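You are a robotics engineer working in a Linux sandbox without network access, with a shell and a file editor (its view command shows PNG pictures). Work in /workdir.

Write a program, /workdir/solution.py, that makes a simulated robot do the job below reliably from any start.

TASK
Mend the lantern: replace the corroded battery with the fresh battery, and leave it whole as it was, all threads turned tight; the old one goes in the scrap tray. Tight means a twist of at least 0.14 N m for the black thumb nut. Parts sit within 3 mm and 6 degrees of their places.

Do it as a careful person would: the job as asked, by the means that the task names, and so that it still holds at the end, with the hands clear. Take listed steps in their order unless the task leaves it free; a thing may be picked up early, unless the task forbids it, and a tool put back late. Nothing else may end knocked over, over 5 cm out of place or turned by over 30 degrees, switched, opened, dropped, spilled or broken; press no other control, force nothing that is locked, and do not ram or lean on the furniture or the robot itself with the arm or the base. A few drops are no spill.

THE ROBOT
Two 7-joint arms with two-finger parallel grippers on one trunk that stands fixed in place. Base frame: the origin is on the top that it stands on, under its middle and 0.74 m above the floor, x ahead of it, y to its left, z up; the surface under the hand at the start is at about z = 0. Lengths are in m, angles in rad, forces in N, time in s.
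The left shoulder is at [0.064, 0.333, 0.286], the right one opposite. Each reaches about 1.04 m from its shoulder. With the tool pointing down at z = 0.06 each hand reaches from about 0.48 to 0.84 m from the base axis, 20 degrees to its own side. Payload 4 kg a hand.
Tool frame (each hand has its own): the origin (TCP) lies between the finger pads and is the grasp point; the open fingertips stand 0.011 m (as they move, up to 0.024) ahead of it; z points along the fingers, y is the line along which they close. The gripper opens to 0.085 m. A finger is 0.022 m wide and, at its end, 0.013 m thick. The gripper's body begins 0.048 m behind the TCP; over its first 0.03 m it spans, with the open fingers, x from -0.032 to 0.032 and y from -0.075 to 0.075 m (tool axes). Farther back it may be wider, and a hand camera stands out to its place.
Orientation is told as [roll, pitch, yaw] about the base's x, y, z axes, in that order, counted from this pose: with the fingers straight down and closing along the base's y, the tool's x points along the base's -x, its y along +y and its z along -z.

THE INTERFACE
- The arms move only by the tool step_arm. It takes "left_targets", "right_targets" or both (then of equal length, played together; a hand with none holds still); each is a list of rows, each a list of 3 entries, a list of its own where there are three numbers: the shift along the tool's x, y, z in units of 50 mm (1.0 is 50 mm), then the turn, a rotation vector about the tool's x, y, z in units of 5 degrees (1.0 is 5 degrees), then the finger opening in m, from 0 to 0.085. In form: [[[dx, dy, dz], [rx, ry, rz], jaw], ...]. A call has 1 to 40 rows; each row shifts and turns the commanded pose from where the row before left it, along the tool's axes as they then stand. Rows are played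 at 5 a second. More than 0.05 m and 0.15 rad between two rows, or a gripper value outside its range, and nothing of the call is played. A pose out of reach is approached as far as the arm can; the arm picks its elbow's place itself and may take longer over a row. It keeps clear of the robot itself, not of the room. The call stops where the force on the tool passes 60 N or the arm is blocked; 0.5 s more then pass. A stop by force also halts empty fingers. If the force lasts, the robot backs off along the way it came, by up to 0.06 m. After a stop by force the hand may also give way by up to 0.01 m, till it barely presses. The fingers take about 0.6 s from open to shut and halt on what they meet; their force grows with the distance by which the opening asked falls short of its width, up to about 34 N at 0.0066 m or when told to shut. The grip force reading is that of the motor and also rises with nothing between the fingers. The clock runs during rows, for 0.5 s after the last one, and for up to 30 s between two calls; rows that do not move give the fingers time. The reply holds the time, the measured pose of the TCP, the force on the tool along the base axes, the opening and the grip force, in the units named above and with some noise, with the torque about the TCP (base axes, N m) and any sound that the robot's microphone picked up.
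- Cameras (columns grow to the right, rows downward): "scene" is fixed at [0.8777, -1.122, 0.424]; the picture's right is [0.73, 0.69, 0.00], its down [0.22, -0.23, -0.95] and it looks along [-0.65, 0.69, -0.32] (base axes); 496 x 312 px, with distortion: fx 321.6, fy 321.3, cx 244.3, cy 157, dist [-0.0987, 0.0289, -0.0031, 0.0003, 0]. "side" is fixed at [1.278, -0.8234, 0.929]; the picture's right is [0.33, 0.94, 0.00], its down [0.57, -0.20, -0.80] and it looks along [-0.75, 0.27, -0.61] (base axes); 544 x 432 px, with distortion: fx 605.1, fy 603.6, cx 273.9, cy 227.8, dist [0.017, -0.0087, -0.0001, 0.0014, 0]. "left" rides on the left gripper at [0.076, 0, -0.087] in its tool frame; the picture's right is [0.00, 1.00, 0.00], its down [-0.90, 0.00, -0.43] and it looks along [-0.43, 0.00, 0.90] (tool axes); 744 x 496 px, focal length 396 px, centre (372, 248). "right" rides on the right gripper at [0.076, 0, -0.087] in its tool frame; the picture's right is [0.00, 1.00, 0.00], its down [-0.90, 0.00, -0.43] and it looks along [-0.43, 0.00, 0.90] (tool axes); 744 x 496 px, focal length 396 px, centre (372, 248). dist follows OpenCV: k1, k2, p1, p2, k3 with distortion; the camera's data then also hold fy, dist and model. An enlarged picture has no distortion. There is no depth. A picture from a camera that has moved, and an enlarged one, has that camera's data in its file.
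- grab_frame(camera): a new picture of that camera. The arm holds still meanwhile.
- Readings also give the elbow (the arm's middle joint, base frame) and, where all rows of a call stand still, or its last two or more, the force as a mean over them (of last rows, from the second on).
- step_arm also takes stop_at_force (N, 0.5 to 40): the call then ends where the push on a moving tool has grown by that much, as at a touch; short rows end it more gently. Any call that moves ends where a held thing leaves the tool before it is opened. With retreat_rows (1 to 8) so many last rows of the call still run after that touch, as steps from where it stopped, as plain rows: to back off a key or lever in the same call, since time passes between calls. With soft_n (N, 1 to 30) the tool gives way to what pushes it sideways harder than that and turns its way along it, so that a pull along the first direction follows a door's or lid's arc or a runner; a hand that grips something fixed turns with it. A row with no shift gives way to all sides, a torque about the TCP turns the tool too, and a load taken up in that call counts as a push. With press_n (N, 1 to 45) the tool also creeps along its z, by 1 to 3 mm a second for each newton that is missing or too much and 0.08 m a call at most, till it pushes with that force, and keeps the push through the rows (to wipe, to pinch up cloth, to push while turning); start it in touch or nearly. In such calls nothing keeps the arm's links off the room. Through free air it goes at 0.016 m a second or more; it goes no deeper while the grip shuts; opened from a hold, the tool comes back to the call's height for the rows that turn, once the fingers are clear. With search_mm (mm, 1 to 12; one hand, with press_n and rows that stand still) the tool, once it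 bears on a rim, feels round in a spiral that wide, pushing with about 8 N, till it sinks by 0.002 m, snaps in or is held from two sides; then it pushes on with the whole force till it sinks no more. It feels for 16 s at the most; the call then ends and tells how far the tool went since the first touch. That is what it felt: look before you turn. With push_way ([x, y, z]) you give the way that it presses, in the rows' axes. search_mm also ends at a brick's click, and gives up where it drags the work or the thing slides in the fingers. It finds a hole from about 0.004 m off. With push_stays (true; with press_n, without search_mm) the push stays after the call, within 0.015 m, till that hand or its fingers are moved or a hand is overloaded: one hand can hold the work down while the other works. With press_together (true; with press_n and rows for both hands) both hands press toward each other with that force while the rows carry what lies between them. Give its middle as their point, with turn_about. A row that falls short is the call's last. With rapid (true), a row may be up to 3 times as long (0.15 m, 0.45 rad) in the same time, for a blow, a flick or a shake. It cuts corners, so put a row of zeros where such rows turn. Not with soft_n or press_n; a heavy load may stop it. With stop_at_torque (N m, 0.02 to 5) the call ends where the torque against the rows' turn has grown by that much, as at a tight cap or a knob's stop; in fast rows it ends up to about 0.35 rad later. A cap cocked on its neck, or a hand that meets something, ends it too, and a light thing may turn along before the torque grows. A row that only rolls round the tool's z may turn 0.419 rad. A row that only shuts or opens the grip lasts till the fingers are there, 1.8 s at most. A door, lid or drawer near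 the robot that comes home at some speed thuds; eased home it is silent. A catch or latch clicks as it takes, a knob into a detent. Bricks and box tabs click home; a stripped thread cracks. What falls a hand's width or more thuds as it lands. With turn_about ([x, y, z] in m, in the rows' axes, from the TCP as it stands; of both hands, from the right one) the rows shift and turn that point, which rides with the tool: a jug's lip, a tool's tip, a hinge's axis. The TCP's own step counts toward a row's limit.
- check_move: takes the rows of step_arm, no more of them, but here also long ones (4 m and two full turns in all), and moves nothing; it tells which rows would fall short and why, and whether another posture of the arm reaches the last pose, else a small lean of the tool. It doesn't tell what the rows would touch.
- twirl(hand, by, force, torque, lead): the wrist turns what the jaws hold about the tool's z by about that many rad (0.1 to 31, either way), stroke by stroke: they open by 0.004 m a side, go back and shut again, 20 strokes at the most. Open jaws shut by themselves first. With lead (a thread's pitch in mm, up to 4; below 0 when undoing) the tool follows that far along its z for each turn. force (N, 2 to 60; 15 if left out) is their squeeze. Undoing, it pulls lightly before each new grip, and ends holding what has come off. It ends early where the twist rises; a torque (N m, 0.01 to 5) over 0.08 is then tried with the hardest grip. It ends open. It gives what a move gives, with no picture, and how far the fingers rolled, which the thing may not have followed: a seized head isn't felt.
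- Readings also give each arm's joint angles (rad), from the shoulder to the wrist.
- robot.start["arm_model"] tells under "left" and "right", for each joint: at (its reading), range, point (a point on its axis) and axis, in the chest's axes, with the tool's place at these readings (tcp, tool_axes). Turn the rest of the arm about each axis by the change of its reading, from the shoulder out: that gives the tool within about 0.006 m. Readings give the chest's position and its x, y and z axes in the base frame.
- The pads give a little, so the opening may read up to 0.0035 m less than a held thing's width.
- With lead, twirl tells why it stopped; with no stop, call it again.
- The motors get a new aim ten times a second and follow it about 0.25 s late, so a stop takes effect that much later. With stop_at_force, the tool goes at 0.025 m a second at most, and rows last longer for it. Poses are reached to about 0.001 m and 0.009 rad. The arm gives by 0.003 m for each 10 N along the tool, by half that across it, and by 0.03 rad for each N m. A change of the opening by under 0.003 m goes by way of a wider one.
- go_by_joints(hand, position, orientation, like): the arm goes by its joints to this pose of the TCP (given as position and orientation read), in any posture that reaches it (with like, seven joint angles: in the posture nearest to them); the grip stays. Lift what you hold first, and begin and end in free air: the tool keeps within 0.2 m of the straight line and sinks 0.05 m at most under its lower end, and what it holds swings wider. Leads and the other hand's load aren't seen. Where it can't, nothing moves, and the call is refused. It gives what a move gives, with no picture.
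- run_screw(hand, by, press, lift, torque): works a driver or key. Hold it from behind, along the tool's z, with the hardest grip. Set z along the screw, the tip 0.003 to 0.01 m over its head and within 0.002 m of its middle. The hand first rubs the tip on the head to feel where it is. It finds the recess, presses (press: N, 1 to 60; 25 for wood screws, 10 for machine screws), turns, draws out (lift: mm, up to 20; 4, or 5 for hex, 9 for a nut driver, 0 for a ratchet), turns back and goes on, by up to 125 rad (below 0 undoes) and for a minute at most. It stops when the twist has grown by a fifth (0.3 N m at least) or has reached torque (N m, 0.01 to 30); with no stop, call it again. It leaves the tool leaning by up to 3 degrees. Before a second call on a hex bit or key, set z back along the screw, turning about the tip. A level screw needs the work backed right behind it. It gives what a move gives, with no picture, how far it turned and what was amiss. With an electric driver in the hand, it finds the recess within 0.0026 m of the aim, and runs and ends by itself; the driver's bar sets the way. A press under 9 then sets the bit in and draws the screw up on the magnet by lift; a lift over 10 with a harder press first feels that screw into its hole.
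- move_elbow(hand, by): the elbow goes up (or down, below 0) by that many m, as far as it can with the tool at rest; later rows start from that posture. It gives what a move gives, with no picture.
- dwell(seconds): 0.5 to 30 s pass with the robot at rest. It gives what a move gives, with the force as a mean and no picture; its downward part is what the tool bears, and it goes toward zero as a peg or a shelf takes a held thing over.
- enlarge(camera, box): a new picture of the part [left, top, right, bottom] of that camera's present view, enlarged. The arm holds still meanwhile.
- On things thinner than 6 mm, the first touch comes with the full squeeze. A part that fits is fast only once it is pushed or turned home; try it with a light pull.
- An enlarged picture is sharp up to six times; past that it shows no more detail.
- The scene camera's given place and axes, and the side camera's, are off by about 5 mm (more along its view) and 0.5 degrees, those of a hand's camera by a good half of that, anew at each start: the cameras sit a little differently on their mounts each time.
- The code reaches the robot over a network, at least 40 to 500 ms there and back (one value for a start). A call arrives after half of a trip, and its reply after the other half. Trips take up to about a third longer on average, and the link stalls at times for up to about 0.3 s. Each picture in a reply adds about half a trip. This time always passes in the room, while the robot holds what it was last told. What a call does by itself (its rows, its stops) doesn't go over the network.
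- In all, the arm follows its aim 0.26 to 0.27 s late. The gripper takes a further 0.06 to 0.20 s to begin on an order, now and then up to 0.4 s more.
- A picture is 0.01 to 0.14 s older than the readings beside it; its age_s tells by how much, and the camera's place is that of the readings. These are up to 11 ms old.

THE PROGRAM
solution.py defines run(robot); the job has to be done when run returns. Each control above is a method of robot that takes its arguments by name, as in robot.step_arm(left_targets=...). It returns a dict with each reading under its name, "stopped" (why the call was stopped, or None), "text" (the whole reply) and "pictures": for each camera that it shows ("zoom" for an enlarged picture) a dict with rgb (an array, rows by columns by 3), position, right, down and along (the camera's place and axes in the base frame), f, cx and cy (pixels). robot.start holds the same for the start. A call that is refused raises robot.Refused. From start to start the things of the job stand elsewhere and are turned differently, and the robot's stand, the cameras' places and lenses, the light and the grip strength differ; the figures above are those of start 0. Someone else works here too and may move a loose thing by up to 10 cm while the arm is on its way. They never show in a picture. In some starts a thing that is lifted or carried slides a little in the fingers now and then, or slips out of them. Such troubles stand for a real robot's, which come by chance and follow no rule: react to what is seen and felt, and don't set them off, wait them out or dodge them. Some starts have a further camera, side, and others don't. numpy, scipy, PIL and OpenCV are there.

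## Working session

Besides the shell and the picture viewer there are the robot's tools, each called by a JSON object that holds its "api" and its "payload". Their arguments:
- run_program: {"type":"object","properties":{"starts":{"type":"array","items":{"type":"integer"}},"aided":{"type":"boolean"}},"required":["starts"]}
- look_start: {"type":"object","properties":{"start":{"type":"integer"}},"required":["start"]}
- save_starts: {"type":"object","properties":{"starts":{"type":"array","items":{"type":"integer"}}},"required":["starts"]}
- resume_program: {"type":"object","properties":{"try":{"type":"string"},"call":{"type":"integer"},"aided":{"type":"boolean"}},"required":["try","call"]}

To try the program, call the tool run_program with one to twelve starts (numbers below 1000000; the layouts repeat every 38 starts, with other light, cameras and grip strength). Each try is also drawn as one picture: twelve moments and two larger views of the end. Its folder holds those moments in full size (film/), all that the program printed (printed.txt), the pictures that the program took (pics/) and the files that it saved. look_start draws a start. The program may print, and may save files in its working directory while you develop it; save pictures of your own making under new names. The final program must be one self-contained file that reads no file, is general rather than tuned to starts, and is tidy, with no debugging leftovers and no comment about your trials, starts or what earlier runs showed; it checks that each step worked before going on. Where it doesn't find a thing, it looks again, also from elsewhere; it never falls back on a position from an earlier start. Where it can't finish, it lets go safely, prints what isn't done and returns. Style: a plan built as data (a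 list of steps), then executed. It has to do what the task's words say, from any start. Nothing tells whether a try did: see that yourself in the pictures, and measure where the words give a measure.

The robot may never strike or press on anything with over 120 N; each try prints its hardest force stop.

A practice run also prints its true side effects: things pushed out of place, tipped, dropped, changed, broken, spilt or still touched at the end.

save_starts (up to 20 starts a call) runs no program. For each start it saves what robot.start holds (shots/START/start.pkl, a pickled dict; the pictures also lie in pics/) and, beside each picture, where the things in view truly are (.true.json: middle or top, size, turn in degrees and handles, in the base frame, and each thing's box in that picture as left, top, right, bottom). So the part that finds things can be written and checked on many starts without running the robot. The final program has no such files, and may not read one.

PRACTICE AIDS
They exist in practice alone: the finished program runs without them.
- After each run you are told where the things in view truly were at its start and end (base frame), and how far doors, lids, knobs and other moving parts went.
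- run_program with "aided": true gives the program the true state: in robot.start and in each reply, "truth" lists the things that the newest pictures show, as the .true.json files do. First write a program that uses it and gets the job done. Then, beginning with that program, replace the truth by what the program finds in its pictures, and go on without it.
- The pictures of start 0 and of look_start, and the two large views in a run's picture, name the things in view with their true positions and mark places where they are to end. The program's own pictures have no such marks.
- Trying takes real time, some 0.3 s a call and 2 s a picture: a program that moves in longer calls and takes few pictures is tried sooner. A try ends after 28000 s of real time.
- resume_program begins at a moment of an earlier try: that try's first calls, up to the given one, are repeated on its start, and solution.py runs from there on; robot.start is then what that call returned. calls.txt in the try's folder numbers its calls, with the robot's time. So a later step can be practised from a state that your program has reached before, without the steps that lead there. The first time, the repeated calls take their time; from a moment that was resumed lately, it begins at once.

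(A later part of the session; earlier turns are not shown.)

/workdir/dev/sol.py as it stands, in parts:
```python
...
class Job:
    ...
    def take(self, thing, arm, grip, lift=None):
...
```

```bash
cd /workdir; cp solution.py dev/solution_032.py; for s in 112 113 114 115 116 117 118 119 120 121 122 123; do echo "=== $s"; grep -E "INJECT |trace|TROUBLE|search (globe|first|second)" runs/032_start$s/log.txt | cut -c1-170 | awk '!/search.*None/' | head -30; done | cut -c1-175
```

```text
=== 112
#### INJECT second nut at [ 0.2   -0.088  0.208] speed 0.05 from lantern 0.07
!!!! TROUBLE INJECTED second nut [('take_off', 1873), ('pick_up', 1649), ('_take', 2166), ('take', 1618), ('go', 698), ('_line', 2190), ('_drop', 2180)]
 178 t648 go_by r recover>hunt>traced>close_views>travel>move>swing (0.2694 -0.0885 0.3187) y-0.18 w0.0127 F(0.8 -0.2 0.5)
 179 t648 grab_ r recover>hunt>traced>close_views>view pic33
 180 t652 go_by r recover>hunt>traced>close_views>travel>move>swing (0.1288 0.0518 0.3187) y0.35 w0.0127 F(0.1 -0.1 0.2)
 181 t652 grab_ r recover>hunt>traced>close_views>view pic34
       trace second nut True ERR(-0.6 0.4 -0.5) 0.0 tilt 0/1.2 lantern [([0.2, -0.088, 0.166], 0), ([0.425, -0.326, 0.009], 0)]
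 182 t668 go_by r recover>hunt>traced>close_views>travel>move>swing (0.2692 -0.0879 0.2952) y-0.18 w0.0127 F(0.8 -0.7 0.2) cpu13.5
 183 t668 grab_ r recover>hunt>traced>close_views>view pic35
 184 t671 go_by r recover>hunt>traced>close_views>travel>move>swing (0.3395 -0.0178 0.2943) y-0.90 w0.0127 F(0.2 0.0 0.5)
 185 t671 grab_ r recover>hunt>traced>close_views>view pic36
       trace second nut True ERR(0.2 0.5 0.1) 0.0F tilt 0/2.4 lantern [([0.2, -0.088, 0.166], 0), ([0.425, -0.326, 0.009], 0)]
#### INJECT globe at [ 0.4   -0.25   0.065] speed 0.02 from lantern 0.20
!!!! TROUBLE INJECTED globe [('take_off', 1875), ('set_aside', 1710), ('put', 1697), ('set_down', 1655), ('go', 698), ('_line', 2190), ('_drop', 2180)]
 249 t830 step_ r recover>hunt>traced>close_views>travel>move>grip (0.3999 -0.2504 0.1485) y-2.90 w0.0440 F(0.1 0.2 -0.2)
 250 t831 go_by r recover>hunt>traced>close_views>travel>move>swing (0.3311 -0.2492 0.1898) y-2.85 w0.0440 F(0.9 0.8 0.9)
 251 t831 grab_ r recover>hunt>traced>close_views>view pic52
 252 t835 go_by r recover>hunt>traced>close_views>travel>move>swing (0.2610 -0.3196 0.1904) y2.49 w0.0440 F(-0.1 -0.4 0.2)
 253 t835 grab_ r recover>hunt>traced>close_views>view pic53
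       trace globe True ERR(0.1 -0.4 0.0) 0.0 tilt 0/0.0 None [([0.401, -0.249, 0.035], 0)]
 254 t847 go_by r recover>hunt>traced>close_views>travel>move>swing (0.3310 -0.2493 0.1893) y2.72 w0.0440 F(0.0 -0.4 -0.4) cpu10.3
 255 t847 grab_ r recover>hunt>traced>close_views>view pic54
 256 t849 go_by r recover>hunt>traced>close_views>travel>move>swing (0.4016 -0.1092 0.1895) y3.01 w0.0440 F(0.8 0.8 0.3)
 257 t849 grab_ r recover>hunt>traced>close_views>view pic55
       trace globe True ERR(-0.6 -0.4 0.0) 0.0 tilt 0/0.0 None [([0.401, -0.249, 0.035], 0)]
=== 113
#### INJECT first nut at [ 0.5   -0.575  0.057] speed 0.03 from lantern 0.24
!!!! TROUBLE INJECTED first nut [('take_off', 1875), ('set_aside', 1710), ('put', 1697), ('set_down', 1655), ('go', 698), ('_line', 2190), ('_drop', 2180)]
 123 t435 go_by r recover>hunt>traced>close_views>travel>move>swing (0.4991 -0.6450 0.1696) y-1.66 w0.0122 F(-0.1 0.2 0.1)
 124 t435 grab_ r recover>hunt>traced>close_views>view pic29
 125 t441 go_by r recover>hunt>traced>close_views>travel>move>swing (0.4290 -0.7150 0.1696) y3.04 w0.0122 F(0.5 0.2 -0.1)
 126 t441 grab_ r recover>hunt>traced>close_views>view pic30
       trace first nut True ERR(0.1 0.6 0.0) 0.0F tilt 0/0.0 None [([0.238, -0.454, 0.161], 0), ([0.485, -0.559, 0.009], 0)]
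 127 t453 go_by r recover>hunt>traced>close_views>travel>move>swing (0.4153 -0.5581 0.1381) y-3.02 w0.0122 F(0.3 0.4 0.3) cpu9.7
 128 t453 grab_ r recover>hunt>traced>close_views>view pic31
 129 t456 go_by r recover>hunt>traced>close_views>travel>move>swing (0.4154 -0.6986 0.1374) y3.04 w0.0122 F(0.3 0.1 0.5)
 130 t456 grab_ r recover>hunt>traced>close_views>view pic32
       trace first nut True ERR(0.8 0.2 0.0) 0.0F tilt 0/0.0 None [([0.238, -0.454, 0.161], 0), ([0.485, -0.559, 0.009], 0)]
#### INJECT globe at [ 0.268 -0.509  0.178] speed 0.05 from lantern 0.00
!!!! TROUBLE INJECTED globe [('take_off', 1873), ('pick_up', 1649), ('_take', 2166), ('take', 1618), ('go', 698), ('_line', 2190), ('_drop', 2180)]
 225 t800 step_ r recover>hunt>traced>close_views>travel>move>grip (0.2679 -0.5083 0.2486) y2.05 w0.0445 F(-0.2 0.2 -0.3)
 226 t803 go_by r recover>hunt>traced>close_views>travel>move>swing (0.2670 -0.4377 0.3711) y1.96 w0.0445 F(-0.1 0.6 -0.4)
 227 t803 grab_ r recover>hunt>traced>close_views>view pic46
 228 t807 go_by r recover>hunt>traced>close_views>travel>move>swing (0.1269 -0.5077 0.3707) y1.93 w0.0445 F(0.0 -0.3 1.3)
 229 t807 grab_ r recover>hunt>traced>close_views>view pic47
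       trace globe False ERR(-1.7 2.0 109.0) 0.0 tilt 0/0.0 None [([0.269, -0.51, 0.107], 0)]
 230 t836 go_by r recover>hunt>traced>close_views>travel>move>swing (0.4074 -0.5076 0.3709) y1.96 w0.0445 F(-0.1 0.2 0.5) cpu25.7
 231 t836 grab_ r recover>hunt>traced>close_views>view pic48
       trace globe True ERR(-3.0 -1.3 -0.0) 0.0 tilt 0/0.0 lantern [([0.269, -0.51, 0.107], 0)]
 232 t858 go_by r recover>hunt>traced>close_views>travel>move>swing (0.2656 -0.4410 0.2619) y1.95 w0.0445 F(1.0 -0.5 -0.3) cpu19.2
 233 t858 grab_ r recover>hunt>traced>close_views>view pic49
 234 t862 go_by r recover>hunt>traced>close_views>travel>move>swing (0.1258 -0.5109 0.2623) y1.92 w0.0445 F(-0.1 0.0 -0.7)
 235 t862 grab_ r recover>hunt>traced>close_views>view pic50
       trace globe False ERR(-3.0 -1.3 -0.0) 0.0 tilt 0/0.0 lantern [([0.269, -0.51, 0.107], 0)]
 236 t879 go_by r recover>hunt>traced>close_views>travel>move>swing (0.4065 -0.5113 0.2622) y1.96 w0.0445 F(-0.4 -0.4 -0.1) cpu14.0
 237 t879 grab_ r recover>hunt>traced>close_views>view pic51
=== 114
#### INJECT first nut at [ 0.543 -0.377  0.13 ] speed 0.05 from lantern 0.24
!!!! TROUBLE INJECTED first nut [('take_off', 1875), ('set_aside', 1710), ('put', 1691), ('travel', 1446), ('move', 1432), ('_swing', 2202), ('_drop', 2180)]
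 114 t420 go_by r recover>hunt>traced>close_views>travel>move>swing (0.4795 -0.3742 0.1380) y3.04 w0.0124 F(1.0 0.4 1.1)
 115 t420 grab_ r recover>hunt>traced>close_views>view pic28
 116 t423 go_by r recover>hunt>traced>close_views>travel>move>swing (0.4800 -0.2337 0.1380) y-2.92 w0.0124 F(-0.2 -0.3 -0.2)
 117 t423 grab_ r recover>hunt>traced>close_views>view pic29
       trace first nut False ERR(-266.2 -18.4 0.0) 0.0 tilt 0/0.0 None [([0.816, -0.356, 0.009], 0), ([0.291, -0.508, 0.161], 0)]
 118 t433 go_by r recover>hunt>traced>close_views>travel>move>swing (0.6198 -0.5148 0.1380) y-2.76 w0.0124 F(1.2 0.1 -0.9) cpu6.6
 119 t433 grab_ r recover>hunt>traced>close_views>view pic30
       trace first nut False ERR(-266.2 -18.4 0.0) 0.0 tilt 0/0.0 None [([0.816, -0.356, 0.009], 0), ([0.291, -0.508, 0.161], 0)]
 120 t443 go_by r recover>hunt>traced>close_views>travel>move>swing (0.4796 -0.5145 0.1384) y2.73 w0.0124 F(-0.6 -0.2 -1.0) cpu6.9
 121 t443 grab_ r recover>hunt>traced>close_views>view pic31
       trace first nut False ERR(-266.2 -18.4 0.0) 0.0 tilt 0/0.0 None [([0.816, -0.356, 0.009], 0), ([0.291, -0.508, 0.161], 0)]
       search first nut good 24/24 doubt 0.6 ERR(0.7 1.6 -0.0) 0.0 tilt 0/0.0
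       search first nut good 17/19 doubt 0.9 ERR(-2.8 -0.8 -0.0) 0.0 tilt 0/0.0
 134 t534 go_by r recover>hunt>traced>close_views>travel>move>swing (0.6766 -0.4250 0.1372) y2.29 w0.0124 F(-0.1 -0.8 -0.6) cpu36.9
 135 t534 grab_ r recover>hunt>traced>close_views>view pic36
 136 t539 go_by r recover>hunt>traced>close_views>travel>move>swing (0.6764 -0.2843 0.1373) y-2.37 w0.0124 F(0.4 0.4 -0.7)
 137 t539 grab_ r recover>hunt>traced>close_views>view pic37
       trace first nut True ERR(-0.2 1.2 0.0) 0.0 tilt 0/0.0 None [([0.816, -0.356, 0.009], 0), ([0.291, -0.508, 0.161], 0)]
#### INJECT second nut at [ 0.291 -0.508  0.25 ] speed 0.05 from lantern 0.06
!!!! TROUBLE INJECTED second nut [('take_off', 1873), ('pick_up', 1649), ('_take', 2166), ('take', 1618), ('go', 698), ('_line', 2190), ('_drop', 2180)]
 190 t761 go_by r recover>hunt>traced>close_views>travel>move>swing (0.2910 -0.5780 0.3192) y-1.86 w0.0125 F(-0.1 -0.6 -0.2)
 191 t761 grab_ r recover>hunt>traced>close_views>view pic41
 192 t767 go_by r recover>hunt>traced>close_views>travel>move>swing (0.2209 -0.3672 0.3184) y-2.67 w0.0125 F(0.4 1.2 0.0)
 193 t767 grab_ r recover>hunt>traced>close_views>view pic42
       trace second nut True ERR(1.3 1.6 -0.8) 0.0F tilt 0/8.6 lantern [([0.816, -0.356, 0.009], 0), ([0.291, -0.508, 0.166], 0)]
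 194 t785 go_by r recover>hunt>traced>close_views>travel>move>swing (0.2222 -0.5766 0.2949) y-2.72 w0.0125 F(0.5 -1.0 -0.9) cpu14.5
 195 t785 grab_ r recover>hunt>traced>close_views>view pic43
 196 t788 go_by r recover>hunt>traced>close_views>travel>move>swing (0.2219 -0.4361 0.2956) y-2.32 w0.0125 F(-0.2 -0.4 -1.2)
=== 115
#### INJECT first nut at [ 0.394 -0.659  0.142] speed 0.04 from lantern 0.20
!!!! TROUBLE INJECTED first nut [('take_off', 1875), ('set_aside', 1710), ('put', 1691), ('travel', 1446), ('move', 1432), ('_swing', 2202), ('_drop', 2180)]
 130 t438 go_by r recover>hunt>traced>close_views>travel>move>swing (0.3255 -0.6655 0.1384) y2.94 w0.0123 F(0.5 0.8 -0.1)
 131 t438 grab_ r recover>hunt>traced>close_views>view pic28
 132 t441 go_by r recover>hunt>traced>close_views>travel>move>swing (0.3253 -0.8050 0.1372) y2.78 w0.0123 F(0.0 0.5 0.6)
 133 t441 grab_ r recover>hunt>traced>close_views>view pic29
       trace first nut True ERR(0.1 -1.0 -4.7) 0.0F tilt 180/1.8 None [([0.246, -0.445, 0.161], 0), ([0.375, -0.698, 0.009], 180)]
 134 t448 go_by r recover>hunt>traced>close_views>travel>move>swing (0.3050 -0.6981 0.1339) y2.86 w0.0123 F(-0.6 1.3 1.2) cpu5.0
 135 t448 grab_ r recover>hunt>traced>close_views>view pic30
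 136 t451 go_by r recover>hunt>traced>close_views>travel>move>swing (0.3053 -0.8392 0.1338) y2.72 w0.0129 F(0.7 0.2 -0.5)
 137 t451 grab_ r recover>hunt>traced>close_views>view pic31
       trace first nut True ERR(0.5 -0.1 -5.3) 0.0F tilt 180/1.7 None [([0.246, -0.445, 0.161], 0), ([0.375, -0.698, 0.009], 180)]
#### INJECT second nut at [ 0.418 -0.456  0.204] speed 0.07 from lantern 0.14
!!!! TROUBLE INJECTED second nut [('take_off', 1875), ('set_aside', 1710), ('put', 1691), ('travel', 1446), ('move', 1432), ('_swing', 2202), ('_drop', 2180)]
 193 t679 go_by r recover>hunt>traced>close_views>travel>move>swing (0.4322 -0.5252 0.1373) y-2.23 w0.0130 F(0.2 -0.3 0.8)
 194 t679 grab_ r recover>hunt>traced>close_views>view pic36
 195 t685 go_by r recover>hunt>traced>close_views>travel>move>swing (0.4318 -0.3150 0.1376) y-3.10 w0.0130 F(-0.6 -0.1 -0.7) cpu1.2
 196 t685 grab_ r recover>hunt>traced>close_views>view pic37
       trace second nut False ERR(77.0 28.7 6.0) 0.0 tilt 47/0.0 None [([0.355, -0.484, 0.011], 47), ([0.375, -0.698, 0.009], 180)]
 197 t695 go_by r recover>hunt>traced>close_views>travel>move>swing (0.5022 -0.5957 0.1379) y-2.99 w0.0130 F(1.5 -0.4 -0.6) cpu6.9
 198 t695 grab_ r recover>hunt>traced>close_views>view pic38
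       trace second nut False ERR(77.0 28.7 6.0) 0.0 tilt 47/0.0 None [([0.355, -0.484, 0.011], 47), ([0.375, -0.698, 0.009], 180)]
 199 t710 go_by r recover>hunt>traced>close_views>travel>move>swing (0.3615 -0.3856 0.1374) y0.86 w0.0130 F(-0.5 -0.6 0.2) cpu6.9
 200 t710 grab_ r recover>hunt>traced>close_views>view pic39
       trace second nut False ERR(77.0 28.7 6.0) 0.0 tilt 47/0.0 None [([0.355, -0.484, 0.011], 47), ([0.375, -0.698, 0.009], 180)]
       search second nut good 18/20 doubt 1.5 ERR(-10.2 -8.1 10.8) 0.0F tilt 180/90.0
 214 t794 go_by r recover>hunt>traced>close_views>travel>move>swing (-0.0411 -0.7076 0.2974) y2.35 w0.0130 F(0.7 0.3 -0.5) cpu34.2
 215 t798 go_by r recover>hunt>traced>close_views>travel>move>swing (0.3648 -0.7060 0.1416) y-1.93 w0.0130 F(0.0 1.0 -0.1)
 216 t798 grab_ r recover>hunt>traced>close_views>view pic44
 217 t801 go_by r recover>hunt>traced>close_views>travel>move>swing (0.5051 -0.7059 0.1415) y-2.44 w0.0130 F(0.9 -0.2 -0.1)
=== 116
#### INJECT first nut at [ 0.325 -0.6    0.096] speed 0.03 from lantern 0.30
!!!! TROUBLE INJECTED first nut [('take_off', 1875), ('set_aside', 1710), ('put', 1697), ('set_down', 1655), ('go', 698), ('_line', 2190), ('_drop', 2180)]
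  93 t379 go_by r recover>hunt>traced>close_views>travel>move>swing (0.2541 -0.5999 0.1379) y2.90 w0.0126 F(0.7 -0.2 0.7)
  94 t379 grab_ r recover>hunt>traced>close_views>view pic20
  95 t382 go_by r recover>hunt>traced>close_views>travel>move>swing (0.2541 -0.4599 0.1379) y-3.03 w0.0126 F(-0.2 0.2 -0.6)
  96 t382 grab_ r recover>hunt>traced>close_views>view pic21
       trace first nut True ERR(-0.7 0.1 0.0) 0.0F tilt 0/0.0 None [([0.346, -0.235, 0.161], 0), ([0.325, -0.597, 0.009], 0)]
  97 t391 go_by r recover>hunt>traced>close_views>travel>move>swing (0.2540 -0.5974 0.1381) y2.90 w0.0126 F(-0.1 -0.6 0.3) cpu6.2
  98 t391 grab_ r recover>hunt>traced>close_views>view pic22
  99 t394 go_by r recover>hunt>traced>close_views>travel>move>swing (0.2547 -0.4560 0.1381) y-3.02 w0.0126 F(0.8 0.4 1.1)
 100 t394 grab_ r recover>hunt>traced>close_views>view pic23
       trace first nut True ERR(0.9 1.0 0.0) 0.0F tilt 0/0.0 None [([0.346, -0.235, 0.161], 0), ([0.325, -0.597, 0.009], 0)]
#### INJECT second nut at [ 0.28  -0.003  0.159] speed 0.12 from lantern 0.31
!!!! TROUBLE INJECTED second nut [('take_off', 1875), ('set_aside', 1710), ('put', 1691), ('travel', 1446), ('move', 1432), ('_swing', 2202), ('_drop', 2180)]
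 155 t631 go_by r recover>hunt>traced>close_views>travel>move>swing (0.2652 -0.0568 0.1382) y-1.51 w0.0123 F(0.2 -1.0 0.5)
 156 t631 grab_ r recover>hunt>traced>close_views>view pic28
 157 t635 go_by r recover>hunt>traced>close_views>travel>move>swing (0.1941 -0.1269 0.1381) y-0.76 w0.0123 F(0.2 -0.3 0.3)
 158 t635 grab_ r recover>hunt>traced>close_views>view pic29
       trace second nut True ERR(-0.4 -0.1 0.0) 0.0F tilt 0/0.0 None [([0.282, -0.004, 0.009], 0), ([0.325, -0.597, 0.009], 0)]
 159 t643 go_by r recover>hunt>traced>close_views>travel>move>swing (0.2822 -0.0740 0.1381) y-0.89 w0.0123 F(0.4 0.0 -0.1) cpu5.7
 160 t643 grab_ r recover>hunt>traced>close_views>view pic30
 161 t650 go_by r recover>hunt>traced>close_views>travel>move>swing (0.3516 -0.0741 0.1379) y-2.42 w0.0123 F(-0.3 -0.2 -0.2)
 162 t650 grab_ r recover>hunt>traced>close_views>view pic31
       trace second nut True ERR(0.3 0.7 0.0) 0.0F tilt 0/0.0 None [([0.282, -0.004, 0.009], 0), ([0.325, -0.597, 0.009], 0)]
#### INJECT globe at [ 0.412 -0.314  0.169] speed 0.11 from lantern 0.06
!!!! TROUBLE INJECTED globe [('take_off', 1875), ('set_aside', 1710), ('put', 1691), ('travel', 1446), ('move', 1432), ('_swing', 2202), ('_drop', 2180)]
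 202 t758 step_ r recover>hunt>traced>close_views>travel>move>grip (0.4309 -0.3208 0.2506) y2.74 w0.0447 F(-0.2 -0.2 -0.0)
 203 t761 go_by r recover>hunt>traced>close_views>travel>move>swing (0.3602 -0.3218 0.3507) y-3.11 w0.0447 F(-0.5 0.7 0.0)
 204 t761 grab_ r recover>hunt>traced>close_views>view pic41
 205 t764 go_by r recover>hunt>traced>close_views>travel>move>swing (0.3609 -0.4625 0.3507) y2.72 w0.0447 F(0.5 0.1 0.6)
=== 117
#### INJECT first nut at [0.425 0.405 0.204] speed 0.05 from lantern 0.07
!!!! TROUBLE INJECTED first nut [('take_off', 1873), ('pick_up', 1649), ('_take', 2166), ('take', 1618), ('go', 698), ('_line', 2190), ('_drop', 2180)]
< truncated lines 155-171 >
 118 t511 grab_ l recover>hunt>traced>close_views>view pic28
       trace first nut True ERR(-1.3 0.1 -4.3) 0.0F tilt 180/11.8 None [([0.53, 0.646, 0.009], 180), ([0.331, 0.315, 0.161], 0)]
       search first nut good 25/29 doubt 0.3 ERR(1.5 0.8 -0.0) 0.0F tilt 180/0.0
!!!! TROUBLE the first nut has moved [('take_off', 1873), ('pick_up', 1649), ('_take', 2166), ('take', 1601), ('reach_for', 1578), ('hover_over', 1574), ('expect', 1564)]
#### INJECT second nut at [0.259 0.256 0.201] speed 0.06 from lantern 0.16
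!!!! TROUBLE INJECTED second nut [('take_off', 1875), ('set_aside', 1710), ('put', 1691), ('travel', 1446), ('move', 1432), ('_swing', 2202), ('_drop', 2180)]
 176 t748 go_by l recover>hunt>traced>close_views>travel>move>swing (0.2486 0.1826 0.1376) y-1.71 w0.0124 F(-0.3 0.1 0.0) cpu1.0
 177 t748 grab_ l recover>hunt>traced>close_views>view pic34
 178 t754 go_by l recover>hunt>traced>close_views>travel>move>swing (0.1782 0.1125 0.1378) y2.77 w0.0124 F(-0.1 -0.3 -0.4) cpu1.1
 179 t754 grab_ l recover>hunt>traced>close_views>view pic35
       trace second nut True ERR(-0.7 -1.5 0.0) 0.0F tilt 0/0.0 None [([0.53, 0.646, 0.009], 180), ([0.26, 0.255, 0.009], 0)]
=== 118
#### INJECT globe at [ 0.3   -0.577  0.101] speed 0.11 from lantern 0.25
!!!! TROUBLE INJECTED globe [('take_off', 1875), ('set_aside', 1710), ('put', 1691), ('travel', 1446), ('move', 1432), ('_swing', 2202), ('_drop', 2180)]
 207 t718 step_ r recover>hunt>traced>close_views>travel>move>grip (0.3007 -0.6010 0.1633) y2.30 w0.0438 F(0.1 0.3 0.1) | heard: thud
 208 t720 go_by r recover>hunt>traced>close_views>travel>move>swing (0.3008 -0.5303 0.1900) y2.45 w0.0438 F(0.6 1.0 0.5)
 209 t720 grab_ r recover>hunt>traced>close_views>view pic43
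 210 t723 go_by r recover>hunt>traced>close_views>travel>move>swing (0.2306 -0.6011 0.1894) y1.43 w0.0438 F(0.3 -0.3 0.0)
 211 t723 grab_ r recover>hunt>traced>close_views>view pic44
       trace globe True ERR(-178.3 473.0 788.1) 0.0 tilt 90/99.8 None [([0.559, -0.912, -0.712], 90)]
 212 t738 go_by r recover>hunt>traced>close_views>travel>move>swing (0.3806 -0.4387 0.1722) y1.41 w0.0438 F(0.0 0.1 -0.3) cpu12.4
 213 t738 grab_ r recover>hunt>traced>close_views>view pic45
 214 t741 go_by r recover>hunt>traced>close_views>travel>move>swing (0.2402 -0.4385 0.1723) y1.20 w0.0438 F(0.4 -0.7 -0.5)
 215 t741 grab_ r recover>hunt>traced>close_views>view pic46
       trace globe False ERR(-178.3 473.0 788.1) 0.0 tilt 90/99.8 None [([0.559, -0.912, -0.712], 90)]
 216 t760 go_by r recover>hunt>traced>close_views>travel>move>swing (0.4503 -0.3685 0.1717) y2.35 w0.0438 F(-0.4 0.1 -0.2) cpu16.1
 217 t760 grab_ r recover>hunt>traced>close_views>view pic47
       trace globe True ERR(-181.3 418.7 808.2) 0.0F tilt 90/102.9 tray [([0.559, -0.912, -0.712], 90)]
=== 119
!!!! TROUBLE the leaflet is not to be seen [('survey', 1495), ('find', 1492)]
#### INJECT first nut at [ 0.61  -0.517  0.205] speed 0.05 from lantern 0.06
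!!!! TROUBLE INJECTED first nut [('take_off', 1873), ('pick_up', 1649), ('_take', 2166), ('take', 1618), ('go', 698), ('_line', 2190), ('_drop', 2180)]
 134 t532 go_by r recover>hunt>traced>close_views>travel>move>swing (0.6087 -0.5161 0.3188) y-1.37 w0.0129 F(0.2 0.6 0.4)
 135 t532 grab_ r recover>hunt>traced>close_views>view pic32
 136 t539 go_by r recover>hunt>traced>close_views>travel>move>swing (0.5389 -0.5860 0.3190) y2.65 w0.0129 F(0.1 -1.0 0.2)
 137 t539 grab_ r recover>hunt>traced>close_views>view pic33
       trace first nut True ERR(0.1 0.6 0.8) 0.0 tilt 0/2.2 lantern [([0.61, -0.517, 0.166], 0), ([0.517, -0.605, 0.161], 0)]
 138 t554 go_by r recover>hunt>traced>close_views>travel>move>swing (0.5396 -0.5159 0.2964) y2.77 w0.0129 F(-0.1 0.5 0.4) cpu13.1
 139 t554 grab_ r recover>hunt>traced>close_views>view pic34
 140 t556 go_by r recover>hunt>traced>close_views>travel>move>swing (0.5400 -0.3763 0.2966) y3.05 w0.0129 F(-0.5 0.3 -0.9)
 141 t556 grab_ r recover>hunt>traced>close_views>view pic35
       trace first nut True ERR(-0.2 0.7 0.7) 0.0F tilt 0/1.4 lantern [([0.61, -0.517, 0.166], 0), ([0.517, -0.605, 0.161], 0)]
=== 120
#### INJECT first nut at [ 0.55  -0.275  0.099] speed 0.03 from lantern 0.23
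!!!! TROUBLE INJECTED first nut [('take_off', 1875), ('set_aside', 1710), ('put', 1697), ('set_down', 1655), ('go', 698), ('_line', 2190), ('_drop', 2180)]
 123 t456 go_by r recover>hunt>traced>close_views>travel>move>swing (0.4804 -0.2760 0.1378) y-3.01 w0.0127 F(0.3 0.2 0.5)
 124 t456 grab_ r recover>hunt>traced>close_views>view pic29
 125 t459 go_by r recover>hunt>traced>close_views>travel>move>swing (0.4808 -0.4159 0.1383) y2.94 w0.0127 F(-0.5 -0.4 -0.1)
 126 t459 grab_ r recover>hunt>traced>close_views>view pic30
       trace first nut True ERR(1.2 -0.9 0.0) 0.0 tilt 0/0.0 None [([0.549, -0.275, 0.009], 0), ([0.277, -0.312, 0.161], 0)]
 127 t467 go_by r recover>hunt>traced>close_views>travel>move>swing (0.4804 -0.2758 0.1380) y-3.01 w0.0127 F(-0.1 0.2 0.5) cpu5.4
 128 t467 grab_ r recover>hunt>traced>close_views>view pic31
 129 t470 go_by r recover>hunt>traced>close_views>travel>move>swing (0.4802 -0.4162 0.1378) y2.94 w0.0127 F(0.4 1.1 -0.1)
 130 t470 grab_ r recover>hunt>traced>close_views>view pic32
       trace first nut True ERR(1.1 -1.1 0.0) 0.0 tilt 0/0.0 None [([0.549, -0.275, 0.009], 0), ([0.277, -0.312, 0.161], 0)]
#### INJECT second nut at [ 0.277 -0.311  0.251] speed 0.05 from lantern 0.06
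!!!! TROUBLE INJECTED second nut [('take_off', 1873), ('pick_up', 1649), ('_take', 2166), ('take', 1618), ('go', 698), ('_line', 2190), ('_drop', 2180)]
 181 t696 go_by r recover>hunt>traced>close_views>travel>move>swing (0.2763 -0.3796 0.3190) y-1.27 w0.0124 F(0.9 0.7 0.7)
 182 t696 grab_ r recover>hunt>traced>close_views>view pic36
 183 t701 go_by r recover>hunt>traced>close_views>travel>move>swing (0.3467 -0.2401 0.3191) y-1.43 w0.0124 F(0.0 1.1 -0.1)
 184 t701 grab_ r recover>hunt>traced>close_views>view pic37
       trace second nut True ERR(0.6 0.5 1.1) 0.0F tilt 0/1.5 lantern [([0.549, -0.275, 0.009], 0), ([0.278, -0.314, 0.166], 0)]
 185 t721 go_by r recover>hunt>traced>close_views>travel>move>swing (0.2788 -0.3838 0.2961) y-1.28 w0.0124 F(-1.3 0.5 0.1) cpu17.2
 186 t721 grab_ r recover>hunt>traced>close_views>view pic38
 187 t726 go_by r recover>hunt>traced>close_views>travel>move>swing (0.3484 -0.2435 0.2968) y-1.45 w0.0124 F(-0.7 0.3 -0.7)
 188 t726 grab_ r recover>hunt>traced>close_views>view pic39
       trace second nut True ERR(0.3 0.2 0.7) 0.0F tilt 0/2.5 lantern [([0.549, -0.275, 0.009], 0), ([0.278, -0.314, 0.166], 0)]
#### INJECT globe at [ 0.343 -0.339  0.167] speed 0.11 from lantern 0.08
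!!!! TROUBLE INJECTED globe [('take_off', 1875), ('set_aside', 1710), ('put', 1691), ('travel', 1446), ('move', 1432), ('_swing', 2202), ('_drop', 2180)]
 252 t899 step_ r recover>hunt>traced>close_views>travel>move>grip (0.3467 -0.3592 0.2496) y2.91 w0.0436 F(0.1 0.0 -0.1)
 253 t902 go_by r recover>hunt>traced>close_views>travel>move>swing (0.2747 -0.3596 0.3513) y3.00 w0.0436 F(-0.3 0.1 0.7)
 254 t902 grab_ r recover>hunt>traced>close_views>view pic54
 255 t906 go_by r recover>hunt>traced>close_views>travel>move>swing (0.4159 -0.2193 0.3510) y2.74 w0.0436 F(0.0 -0.1 -0.8)
=== 121
#### INJECT first nut at [ 0.305 -0.222  0.237] speed 0.05 from lantern 0.06
!!!! TROUBLE INJECTED first nut [('take_off', 1873), ('pick_up', 1649), ('_take', 2166), ('take', 1618), ('go', 698), ('_line', 2190), ('_drop', 2180)]
 115 t427 go_by r recover>hunt>traced>close_views>travel>move>swing (0.3720 -0.2201 0.3187) y-0.70 w0.0124 F(-0.2 -0.3 -0.9)
 116 t427 grab_ r recover>hunt>traced>close_views>view pic27
 117 t433 go_by r recover>hunt>traced>close_views>travel>move>swing (0.3021 -0.3606 0.3193) y-2.57 w0.0124 F(0.8 0.9 0.0)
 118 t433 grab_ r recover>hunt>traced>close_views>view pic28
       trace first nut True ERR(-0.7 -1.8 0.5) 0.0 tilt 0/6.0 lantern [([0.305, -0.222, 0.166], 0), ([0.392, -0.316, 0.161], 0)]
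 119 t451 go_by r recover>hunt>traced>close_views>travel>move>swing (0.2343 -0.2240 0.2965) y-2.60 w0.0124 F(0.5 -0.4 0.4) cpu15.5
 120 t451 grab_ r recover>hunt>traced>close_views>view pic29
 121 t455 go_by r recover>hunt>traced>close_views>travel>move>swing (0.3041 -0.3639 0.2968) y-2.58 w0.0124 F(-0.3 0.1 -0.7)
 122 t455 grab_ r recover>hunt>traced>close_views>view pic30
       trace first nut True ERR(-0.3 -1.3 0.5) 0.0 tilt 0/3.7 lantern [([0.305, -0.222, 0.166], 0), ([0.392, -0.316, 0.161], 0)]
#### INJECT second nut at [ 0.392 -0.315  0.251] speed 0.05 from lantern 0.06
!!!! TROUBLE INJECTED second nut [('take_off', 1873), ('pick_up', 1649), ('_take', 2166), ('take', 1618), ('go', 698), ('_line', 2190), ('_drop', 2180)]
 202 t737 go_by r recover>hunt>traced>close_views>travel>move>swing (0.3927 -0.3852 0.3190) y-1.21 w0.0123 F(0.2 0.1 -0.5)
 203 t737 grab_ r recover>hunt>traced>close_views>view pic39
 204 t740 go_by r recover>hunt>traced>close_views>travel>move>swing (0.4627 -0.4549 0.3186) y-2.04 w0.0123 F(0.5 -0.8 0.6)
 205 t740 grab_ r recover>hunt>traced>close_views>view pic40
       trace second nut True ERR(0.0 -0.4 1.5) 0.0F tilt 0/0.8 lantern [([0.225, 0.075, 0.009], 0), ([0.39, -0.313, 0.164], 0)]
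 206 t758 go_by r recover>hunt>traced>close_views>travel>move>swing (0.3900 -0.3832 0.2952) y-1.90 w0.0123 F(-0.2 0.3 0.9) cpu16.0
 207 t758 grab_ r recover>hunt>traced>close_views>view pic41
 208 t762 go_by r recover>hunt>traced>close_views>travel>move>swing (0.3195 -0.3136 0.2949) y-0.98 w0.0123 F(0.1 0.3 0.9)
 209 t762 grab_ r recover>hunt>traced>close_views>view pic42
       trace second nut True ERR(-1.0 -0.3 1.3) 0.0F tilt 0/2.7 lantern [([0.225, 0.075, 0.009], 0), ([0.39, -0.313, 0.164], 0)]
#### INJECT globe at [ 0.45  -0.45   0.066] speed 0.03 from lantern 0.21
!!!! TROUBLE INJECTED globe [('take_off', 1875), ('set_aside', 1710), ('put', 1697), ('set_down', 1655), ('go', 698), ('_line', 2190), ('_drop', 2180)]
 300 t1005 step_ r recover>hunt>traced>close_views>travel>move>grip (0.4491 -0.4497 0.1504) y2.84 w0.0440 F(0.1 0.0 -0.1)
 301 t1006 go_by r recover>hunt>traced>close_views>travel>move>swing (0.3785 -0.4500 0.1900) y2.78 w0.0440 F(-0.5 -1.0 -0.8)
 302 t1006 grab_ r recover>hunt>traced>close_views>view pic58
 303 t1010 go_by r recover>hunt>traced>close_views>travel>move>swing (0.5198 -0.3096 0.1902) y2.49 w0.0440 F(0.8 0.4 0.9)
=== 122
#### INJECT first nut at [ 0.471 -0.461  0.197] speed 0.05 from lantern 0.16
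!!!! TROUBLE INJECTED first nut [('take_off', 1875), ('set_aside', 1710), ('put', 1691), ('travel', 1446), ('move', 1432), ('_swing', 2202), ('_drop', 2180)]
 115 t425 go_by r recover>hunt>traced>close_views>travel>move>swing (0.4092 -0.5331 0.1375) y-2.96 w0.0128 F(0.5 1.7 0.0)
 116 t425 grab_ r recover>hunt>traced>close_views>view pic28
 117 t428 go_by r recover>hunt>traced>close_views>travel>move>swing (0.4800 -0.3928 0.1378) y-2.59 w0.0128 F(0.2 -0.6 -0.2)
 118 t428 grab_ r recover>hunt>traced>close_views>view pic29
       trace first nut True ERR(0.2 0.7 0.0) 0.0F tilt 0/0.0 None [([0.355, -0.3, 0.161], 0), ([0.473, -0.459, 0.009], 0)]
 119 t438 go_by r recover>hunt>traced>close_views>travel>move>swing (0.4732 -0.5288 0.1379) y-2.19 w0.0128 F(-0.3 0.4 0.6) cpu6.4
 120 t438 grab_ r recover>hunt>traced>close_views>view pic30
 121 t442 go_by r recover>hunt>traced>close_views>travel>move>swing (0.3334 -0.5283 0.1382) y-1.67 w0.0128 F(0.2 0.5 -0.2)
 122 t442 grab_ r recover>hunt>traced>close_views>view pic31
       trace first nut True ERR(0.1 0.2 0.0) 0.0F tilt 0/0.0 None [([0.355, -0.3, 0.161], 0), ([0.473, -0.459, 0.009], 0)]
#### INJECT second nut at [ 0.451 -0.328  0.207] speed 0.04 from lantern 0.12
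!!!! TROUBLE INJECTED second nut [('take_off', 1875), ('set_aside', 1710), ('put', 1691), ('travel', 1446), ('move', 1432), ('_swing', 2202), ('_drop', 2180)]
 179 t675 go_by r recover>hunt>traced>close_views>travel>move>swing (0.4570 -0.4011 0.3194) y-1.92 w0.0123 F(0.9 0.0 0.0)
 180 t675 grab_ r recover>hunt>traced>close_views>view pic36
 181 t678 go_by r recover>hunt>traced>close_views>travel>move>swing (0.3171 -0.3306 0.3194) y-1.74 w0.0123 F(0.4 0.5 0.5)
 182 t678 grab_ r recover>hunt>traced>close_views>view pic37
       trace second nut True ERR(-4.7 -7.4 14.3) 0.0F tilt 0/84.1 None [([0.683, -0.395, 0.011], 90), ([0.473, -0.459, 0.009], 0)]
 183 t700 go_by r recover>hunt>traced>close_views>travel>move>swing (0.4684 -0.3971 0.1463) y-2.60 w0.0123 F(0.3 -1.0 -0.1) cpu18.6
 184 t700 grab_ r recover>hunt>traced>close_views>view pic38
 185 t704 go_by r recover>hunt>traced>close_views>travel>move>swing (0.6078 -0.5368 0.1466) y-2.10 w0.0123 F(-1.4 -0.4 0.2)
 186 t704 grab_ r recover>hunt>traced>close_views>view pic39
       trace second nut False ERR(-4.7 -7.4 14.3) 0.0F tilt 0/84.1 None [([0.683, -0.395, 0.011], 90), ([0.473, -0.459, 0.009], 0)]
 187 t716 go_by r recover>hunt>traced>close_views>travel>move>swing (0.3976 -0.3259 0.2265) y-1.73 w0.0123 F(0.1 -0.7 0.0) cpu8.9
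 188 t716 grab_ r recover>hunt>traced>close_views>view pic40
       trace second nut True ERR(9.9 0.9 10.3) 0.0F tilt 0/80.3 None [([0.683, -0.395, 0.011], 90), ([0.473, -0.459, 0.009], 0)]
       search second nut good 24/34 doubt 0.6 ERR(11.2 1.9 10.8) 0.0F tilt 0/90.0
       search second nut good 22/33 doubt 0.5 ERR(-11.7 -3.3 10.8) 0.0F tilt 0/90.0
#### INJECT second nut at [ 0.486 -0.458  0.115] speed 0.05 from lantern 0.17
=== 123
!!!! TROUBLE the tray is not to be seen [('survey', 1495), ('find', 1492)]
!!!! TROUBLE the tray is not to be seen [('survey', 1495), ('find', 1492)]
!!!! TROUBLE the leaflet is not to be seen [('survey', 1495), ('find', 1492)]
#### INJECT second nut at [ 0.46  -0.518  0.152] speed 0.06 from lantern 0.24
!!!! TROUBLE INJECTED second nut [('take_off', 1875), ('set_aside', 1710), ('put', 1691), ('travel', 1446), ('move', 1432), ('_swing', 2202), ('_drop', 2180)]
 262 t1022 go_by r recover>hunt>traced>close_views>travel>move>swing (0.3947 -0.5261 0.1380) y-2.97 w0.0127 F(-0.1 0.5 -0.1)
 263 t1022 grab_ r recover>hunt>traced>close_views>view pic53
 264 t1024 go_by r recover>hunt>traced>close_views>travel>move>swing (0.3949 -0.6665 0.1377) y3.05 w0.0127 F(-0.4 1.1 0.1)
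 265 t1024 grab_ r recover>hunt>traced>close_views>view pic54
       trace second nut True ERR(-0.1 -1.0 0.0) 0.0F tilt 0/0.0 None [([0.225, 0.05, 0.009], 0), ([0.459, -0.516, 0.009], 0)]
 266 t1030 go_by r recover>hunt>traced>close_views>travel>move>swing (0.3891 -0.5169 0.1382) y-2.96 w0.0127 F(0.1 0.7 0.1) cpu4.8
 267 t1030 grab_ r recover>hunt>traced>close_views>view pic55
 268 t1034 go_by r recover>hunt>traced>close_views>travel>move>swing (0.5288 -0.5865 0.1377) y-2.94 w0.0127 F(0.1 0.0 0.8)
 269 t1034 grab_ r recover>hunt>traced>close_views>view pic56
       trace second nut True ERR(1.0 -0.8 0.0) 0.0F tilt 0/0.0 None [([0.225, 0.05, 0.009], 0), ([0.459, -0.516, 0.009], 0)]
```

```bash
cd /workdir; cat > /tmp/g.sh <<'E'
#!/bin/sh
# g.sh RUN START PATTERN [n]: vision lines from the first match of the pattern on
awk -v p="$3" '$0~p{f=1} f' /workdir/runs/$1_start$2/log.txt | grep -E "^ +(trace|search|sight|held|confirm)|^####|^!!!!|^====|STOP" | grep -v "search.*None" | sed -E 's/ \[\(.*//; s/ \[\(.take.*//; s/^ +//; s/doubt /d/' | cut -c1-${5:-110} | head -${4:-30}
E
chmod +x /tmp/g.sh; /tmp/g.sh 032 113 "INJECT globe" 22; echo; /tmp/g.sh 032 116 "INJECT globe" 30
```

```text
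#### INJECT globe at [ 0.268 -0.509  0.178] speed 0.05 from lantern 0.00
!!!! TROUBLE INJECTED globe
trace globe False ERR(-1.7 2.0 109.0) 0.0 tilt 0/0.0 None
trace globe True ERR(-3.0 -1.3 -0.0) 0.0 tilt 0/0.0 lantern
trace globe False ERR(-3.0 -1.3 -0.0) 0.0 tilt 0/0.0 lantern
trace globe False ERR(-3.0 -1.3 -0.0) 0.0 tilt 0/0.0 lantern
trace globe False ERR(-3.0 -1.3 -0.0) 0.0 tilt 0/0.0 lantern
trace globe False ERR(-3.0 -1.3 -0.0) 0.0 tilt 0/0.0 lantern
trace globe False ERR(-3.0 -1.3 -0.0) 0.0 tilt 0/0.0 lantern
trace globe False ERR(-3.0 -1.3 -0.0) 0.0 tilt 0/0.0 lantern
trace globe False ERR(-3.0 -1.3 -0.0) 0.0 tilt 0/0.0 lantern
trace globe False ERR(-3.0 -1.3 -0.0) 0.0 tilt 0/0.0 lantern
trace globe True ERR(120.0 -105.9 -37.5) 0.0 tilt 0/95.4 None
trace globe True ERR(128.1 -175.0 -35.4) 0.0 tilt 0/88.8 tray
sight tray good 73/97 d0.2 ERR(0.0 0.7 0.0) 0.2 tilt 0/0.0
sight globe good 26/51 d0.5 ERR(87.6 -117.5 -34.0) 0.0F tilt 0/91.2
sight tray good 66/108 d0.1 ERR(-0.0 1.0 0.0) 0.3 tilt 0/0.0
sight globe BAD 32/67 d0.3 ERR(87.4 -117.4 -34.0) 0.0F tilt 0/91.2
sight tray good 52/90 d0.1 ERR(-0.4 0.5 0.0) -0.3 tilt 0/0.0
sight globe good 33/64 d0.2 ERR(87.7 -117.6 -34.0) 0.0F tilt 0/91.2
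sight tray good 67/96 d0.2 ERR(-0.5 0.5 0.0) 0.6 tilt 0/0.0
sight globe good 28/51 d0.4 ERR(93.8 -116.5 -34.0) 0.0F tilt 0/91.2

#### INJECT globe at [ 0.412 -0.314  0.169] speed 0.11 from lantern 0.06
!!!! TROUBLE INJECTED globe
trace globe True ERR(-34.3 186.3 122.1) 0.0 tilt 90/83.4 None
trace globe False ERR(-34.3 186.3 122.1) 0.0 tilt 90/83.4 None
trace globe True ERR(-33.7 -2.7 36.5) 0.0 tilt 90/90.0 None
sight globe good 32/48 d0.3 ERR(-30.7 -1.2 36.5) 0.0 tilt 90/90.0
sight globe BAD 22/68 d0.4 ERR(-30.7 -1.2 36.5) 0.0 tilt 90/90.0
search globe good 35/45 d0.3 ERR(-36.9 -1.8 33.5) 0.0 tilt 90/90.0
sight globe good 35/45 d0.3 ERR(-36.9 -1.8 33.5) 0.0 tilt 90/90.0
sight globe good 45/72 d0.2 ERR(-38.6 -1.7 33.5) 0.0 tilt 90/90.0
search globe good 62/68 d0.3 ERR(5.3 -33.3 33.5) 0.0F tilt 90/90.0
sight globe good 62/68 d0.3 ERR(5.3 -33.3 33.5) 0.0F tilt 90/90.0
search globe good 40/50 d0.5 ERR(35.9 1.3 33.5) 0.0F tilt 90/90.0
sight globe good 40/50 d0.5 ERR(35.9 1.3 33.5) 0.0F tilt 90/90.0
search globe good 37/45 d0.3 ERR(-36.5 -1.1 33.5) 0.0 tilt 90/90.0
sight globe good 37/45 d0.3 ERR(-36.5 -1.1 33.5) 0.0 tilt 90/90.0
sight globe BAD 32/72 d0.5 ERR(-36.5 -1.1 33.5) 0.0 tilt 90/90.0
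search globe good 48/72 d0.3 ERR(3.0 -16.0 33.5) 0.0 tilt 90/90.0
sight globe good 48/72 d0.3 ERR(3.0 -16.0 33.5) 0.0 tilt 90/90.0
search globe good 37/38 d0.4 ERR(-36.2 -1.3 33.5) 0.0 tilt 90/90.0
sight globe good 37/38 d0.4 ERR(-36.2 -1.3 33.5) 0.0 tilt 90/90.0
sight globe good 37/45 d0.3 ERR(-36.5 -1.2 33.5) 0.0 tilt 90/90.0
search globe good 29/44 d0.8 ERR(-71.5 -70.2 33.5) 0.0 tilt 90/90.0
sight globe good 29/44 d0.8 ERR(-71.5 -70.2 33.5) 0.0 tilt 90/90.0
search globe good 25/28 d0.9 ERR(35.3 -2.1 33.5) 0.0F tilt 90/90.0
sight globe good 25/28 d0.9 ERR(35.3 -2.1 33.5) 0.0F tilt 90/90.0
```

```bash
cd /workdir/dev; cat f4.py | head -40; cat ds.py; grep -n "^def " rv.py
```

```text
from f2 import *
import pickle
def lyingviews(name,starts,lo=30):
    out=[]
    for s in starts:
        d=rundir(31,s); steps=[(int(m.group(2)),int(m.group(1))) for m in re.finditer(r'==== (\d+) .*call (\d+)',open(d+'/log.txt').read())]; seen=[]; J={}
        for x in pics(d):
            cam=x[0]['args']['camera']
            if cam not in('left','right'): continue
            for t in x[2].get('truth',[]):
                if name in t['name'] and t.get('tilt',0)>lo and t['centre'][2]<0.07:
                    step=max(k for c,k in steps if c<x[0]['n']); j=J[step]=J.get(step) or upgrade(loadck(d+'/ck%02d.pkl'%step)); arm=j.scene.arms[cam=='right']
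                    v=view(x,arm.mount if arm.mount is not None else np.eye(4)); v.trued=arm.mount is not None
                    c=np.array([t['centre']])
                    ring=c+t['size'][0]*0.6*np.array([(1,0,0),(0,1,0),(-1,0,0),(0,-1,0)])
                    th=[q for q in j.things.values() if TRUE[q.name]==t['name']]; th=min(th,key=lambda q:np.linalg.norm(q.pose[:2,3]-c[0,:2]) if q.base is None else 0.05+0.01*(q.name[0]=='s'))
                    if v.shows(ring,j.scene.solids(th)).sum()<3 or any(np.linalg.norm(v.eye-e)<0.03 and np.allclose(c,c2,atol=0.01) for e,c2 in seen): continue
                    if sum(o[0]==s for o in out)>=14 and np.linalg.norm(v.eye-c)>0.33 or sum(o[0]==s for o in out)>=24: continue
                    seen.append((v.eye,c)); out.append((s,x[0]['n'],j,th,v,t))
    return out
if __name__=='__main__':
    L=lyingviews('globe',(112,114,115,116)); print(len(L))
    pickle.dump([(s,n,v,t) for s,n,j,th,v,t in L],open('/tmp/lg.pkl','wb'))
    B=GLOBE[1]
    for s in (112,114,115,116):
        V=[(v,t) for s2,n,j,th,v,t in L if s2==s]; c=V[0][1]['centre']; res=[]
        def prof(yaw,ds):
            P=frame((c[0],c[1],0),yaw)@lie(GLOBE,PI/2); b=B.placed(P); out=[]
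            for v,t in V:
                p,o,a=outline(b,b.local(v.eye),48); lg=np.log(cv2.blur(v.rgb,(2,2))+np.float32(10))
                out.append([[v.read(lg[...,k],v.project(carry(b.pose,p+d*o))) for k in range(3)] for d in ds])
            return np.array(out)
        sc=[np.nanmedian((lambda q:(q[:,0,2]-q[:,0,0])-(q[:,1,2]-q[:,1,0]))(prof(y,(-0.003,0.003)))) for y in np.arange(0,PI,0.1)]
        y=np.arange(0,PI,0.1)[np.argmax(sc)]; q=prof(y,(-0.008,-0.005,-0.002,0.002,0.005)); print(s,len(V),'yaw',y)
        for nm,val in(('r',q[:,:,0]),('g',q[:,:,1]),('b',q[:,:,2]),('b-r',q[:,:,2]-q[:,:,0]),('g-r',q[:,:,1]-q[:,:,0])):
            d=val-val[:,3:4]
            print('  ',nm,' | '.join(str(np.nanpercentile(d[:,k],(20,50,80)).round(3)) for k in (0,1,2,4)))
"""A set of views of one thing with its true pose, from the runs."""
from ck import *
import re
TRUE = {"lantern": "red lantern body", "tray": "scrap tray", "leaflet": "leaflet", "fresh battery": "fresh battery",
         "corroded battery": "corroded battery", "bar": "yellow hold-down bar", "deck": "white lamp deck",
         "globe": "clear lantern globe", "hood": "red lantern hood", "first nut": "black thumb nut", "second nut": "black thumb nut"}
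def dataset(runs,name,steps,kinds=('sight','search')):
    for d in sorted(sum([glob.glob('/workdir/runs/%s_start*'%r) for r in runs],[])):
        P={x[0]['n']:x for x in pics(d)}; step=n=None; done=set(); J={}
        for l in open(d+'/log.txt'):
            m=re.match(r'==== (\d+)',l)
            if m: step=int(m.group(1))
            m=re.match(r'\s*(\d+) t\d+ grab_',l)
            if m: n=int(m.group(1))
            if step in steps and n not in done and any(l.strip().startswith(k+' '+name) for k in kinds):
                done.add(n); x=P[n]
                k=max(step,2)
                if k not in J: J[k]=loadck(d+'/ck%02d.pkl'%k)
                j=J[k]; arm=j.scene.arms[x[0]['args']['camera']=='right']
                v=view(x,arm.mount if arm.mount is not None else np.eye(4)); v.trued=arm.mount is not None
                T=[t for t in x[2]['truth'] if t['name']==TRUE[name] and 'foot_top_z' in t]
                if not T: continue
                t=min(T,key=lambda t:np.linalg.norm(t['centre'][:2]-j.things[name].pose[:2,3]))
                yield dict(d=d,n=n,j=j,v=v,true=frame((*t['centre'][:2],t['foot_top_z'][0]),np.radians(t['yaw'])),line=l.strip(),where=x[0]['where'],tag='%s:%d'%(d.split('start')[1],n))
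8:def rundir(r,s): return '/workdir/runs/%03d_start%d'%(r,s)
9:def calls(d): return [json.loads(l) for l in open(d+'/log.jsonl')]
10:def pics(d):
21:def view(x,mount=np.eye(4)):
25:def true(x,name,k=0):
29:def anytrue(P,name):
```

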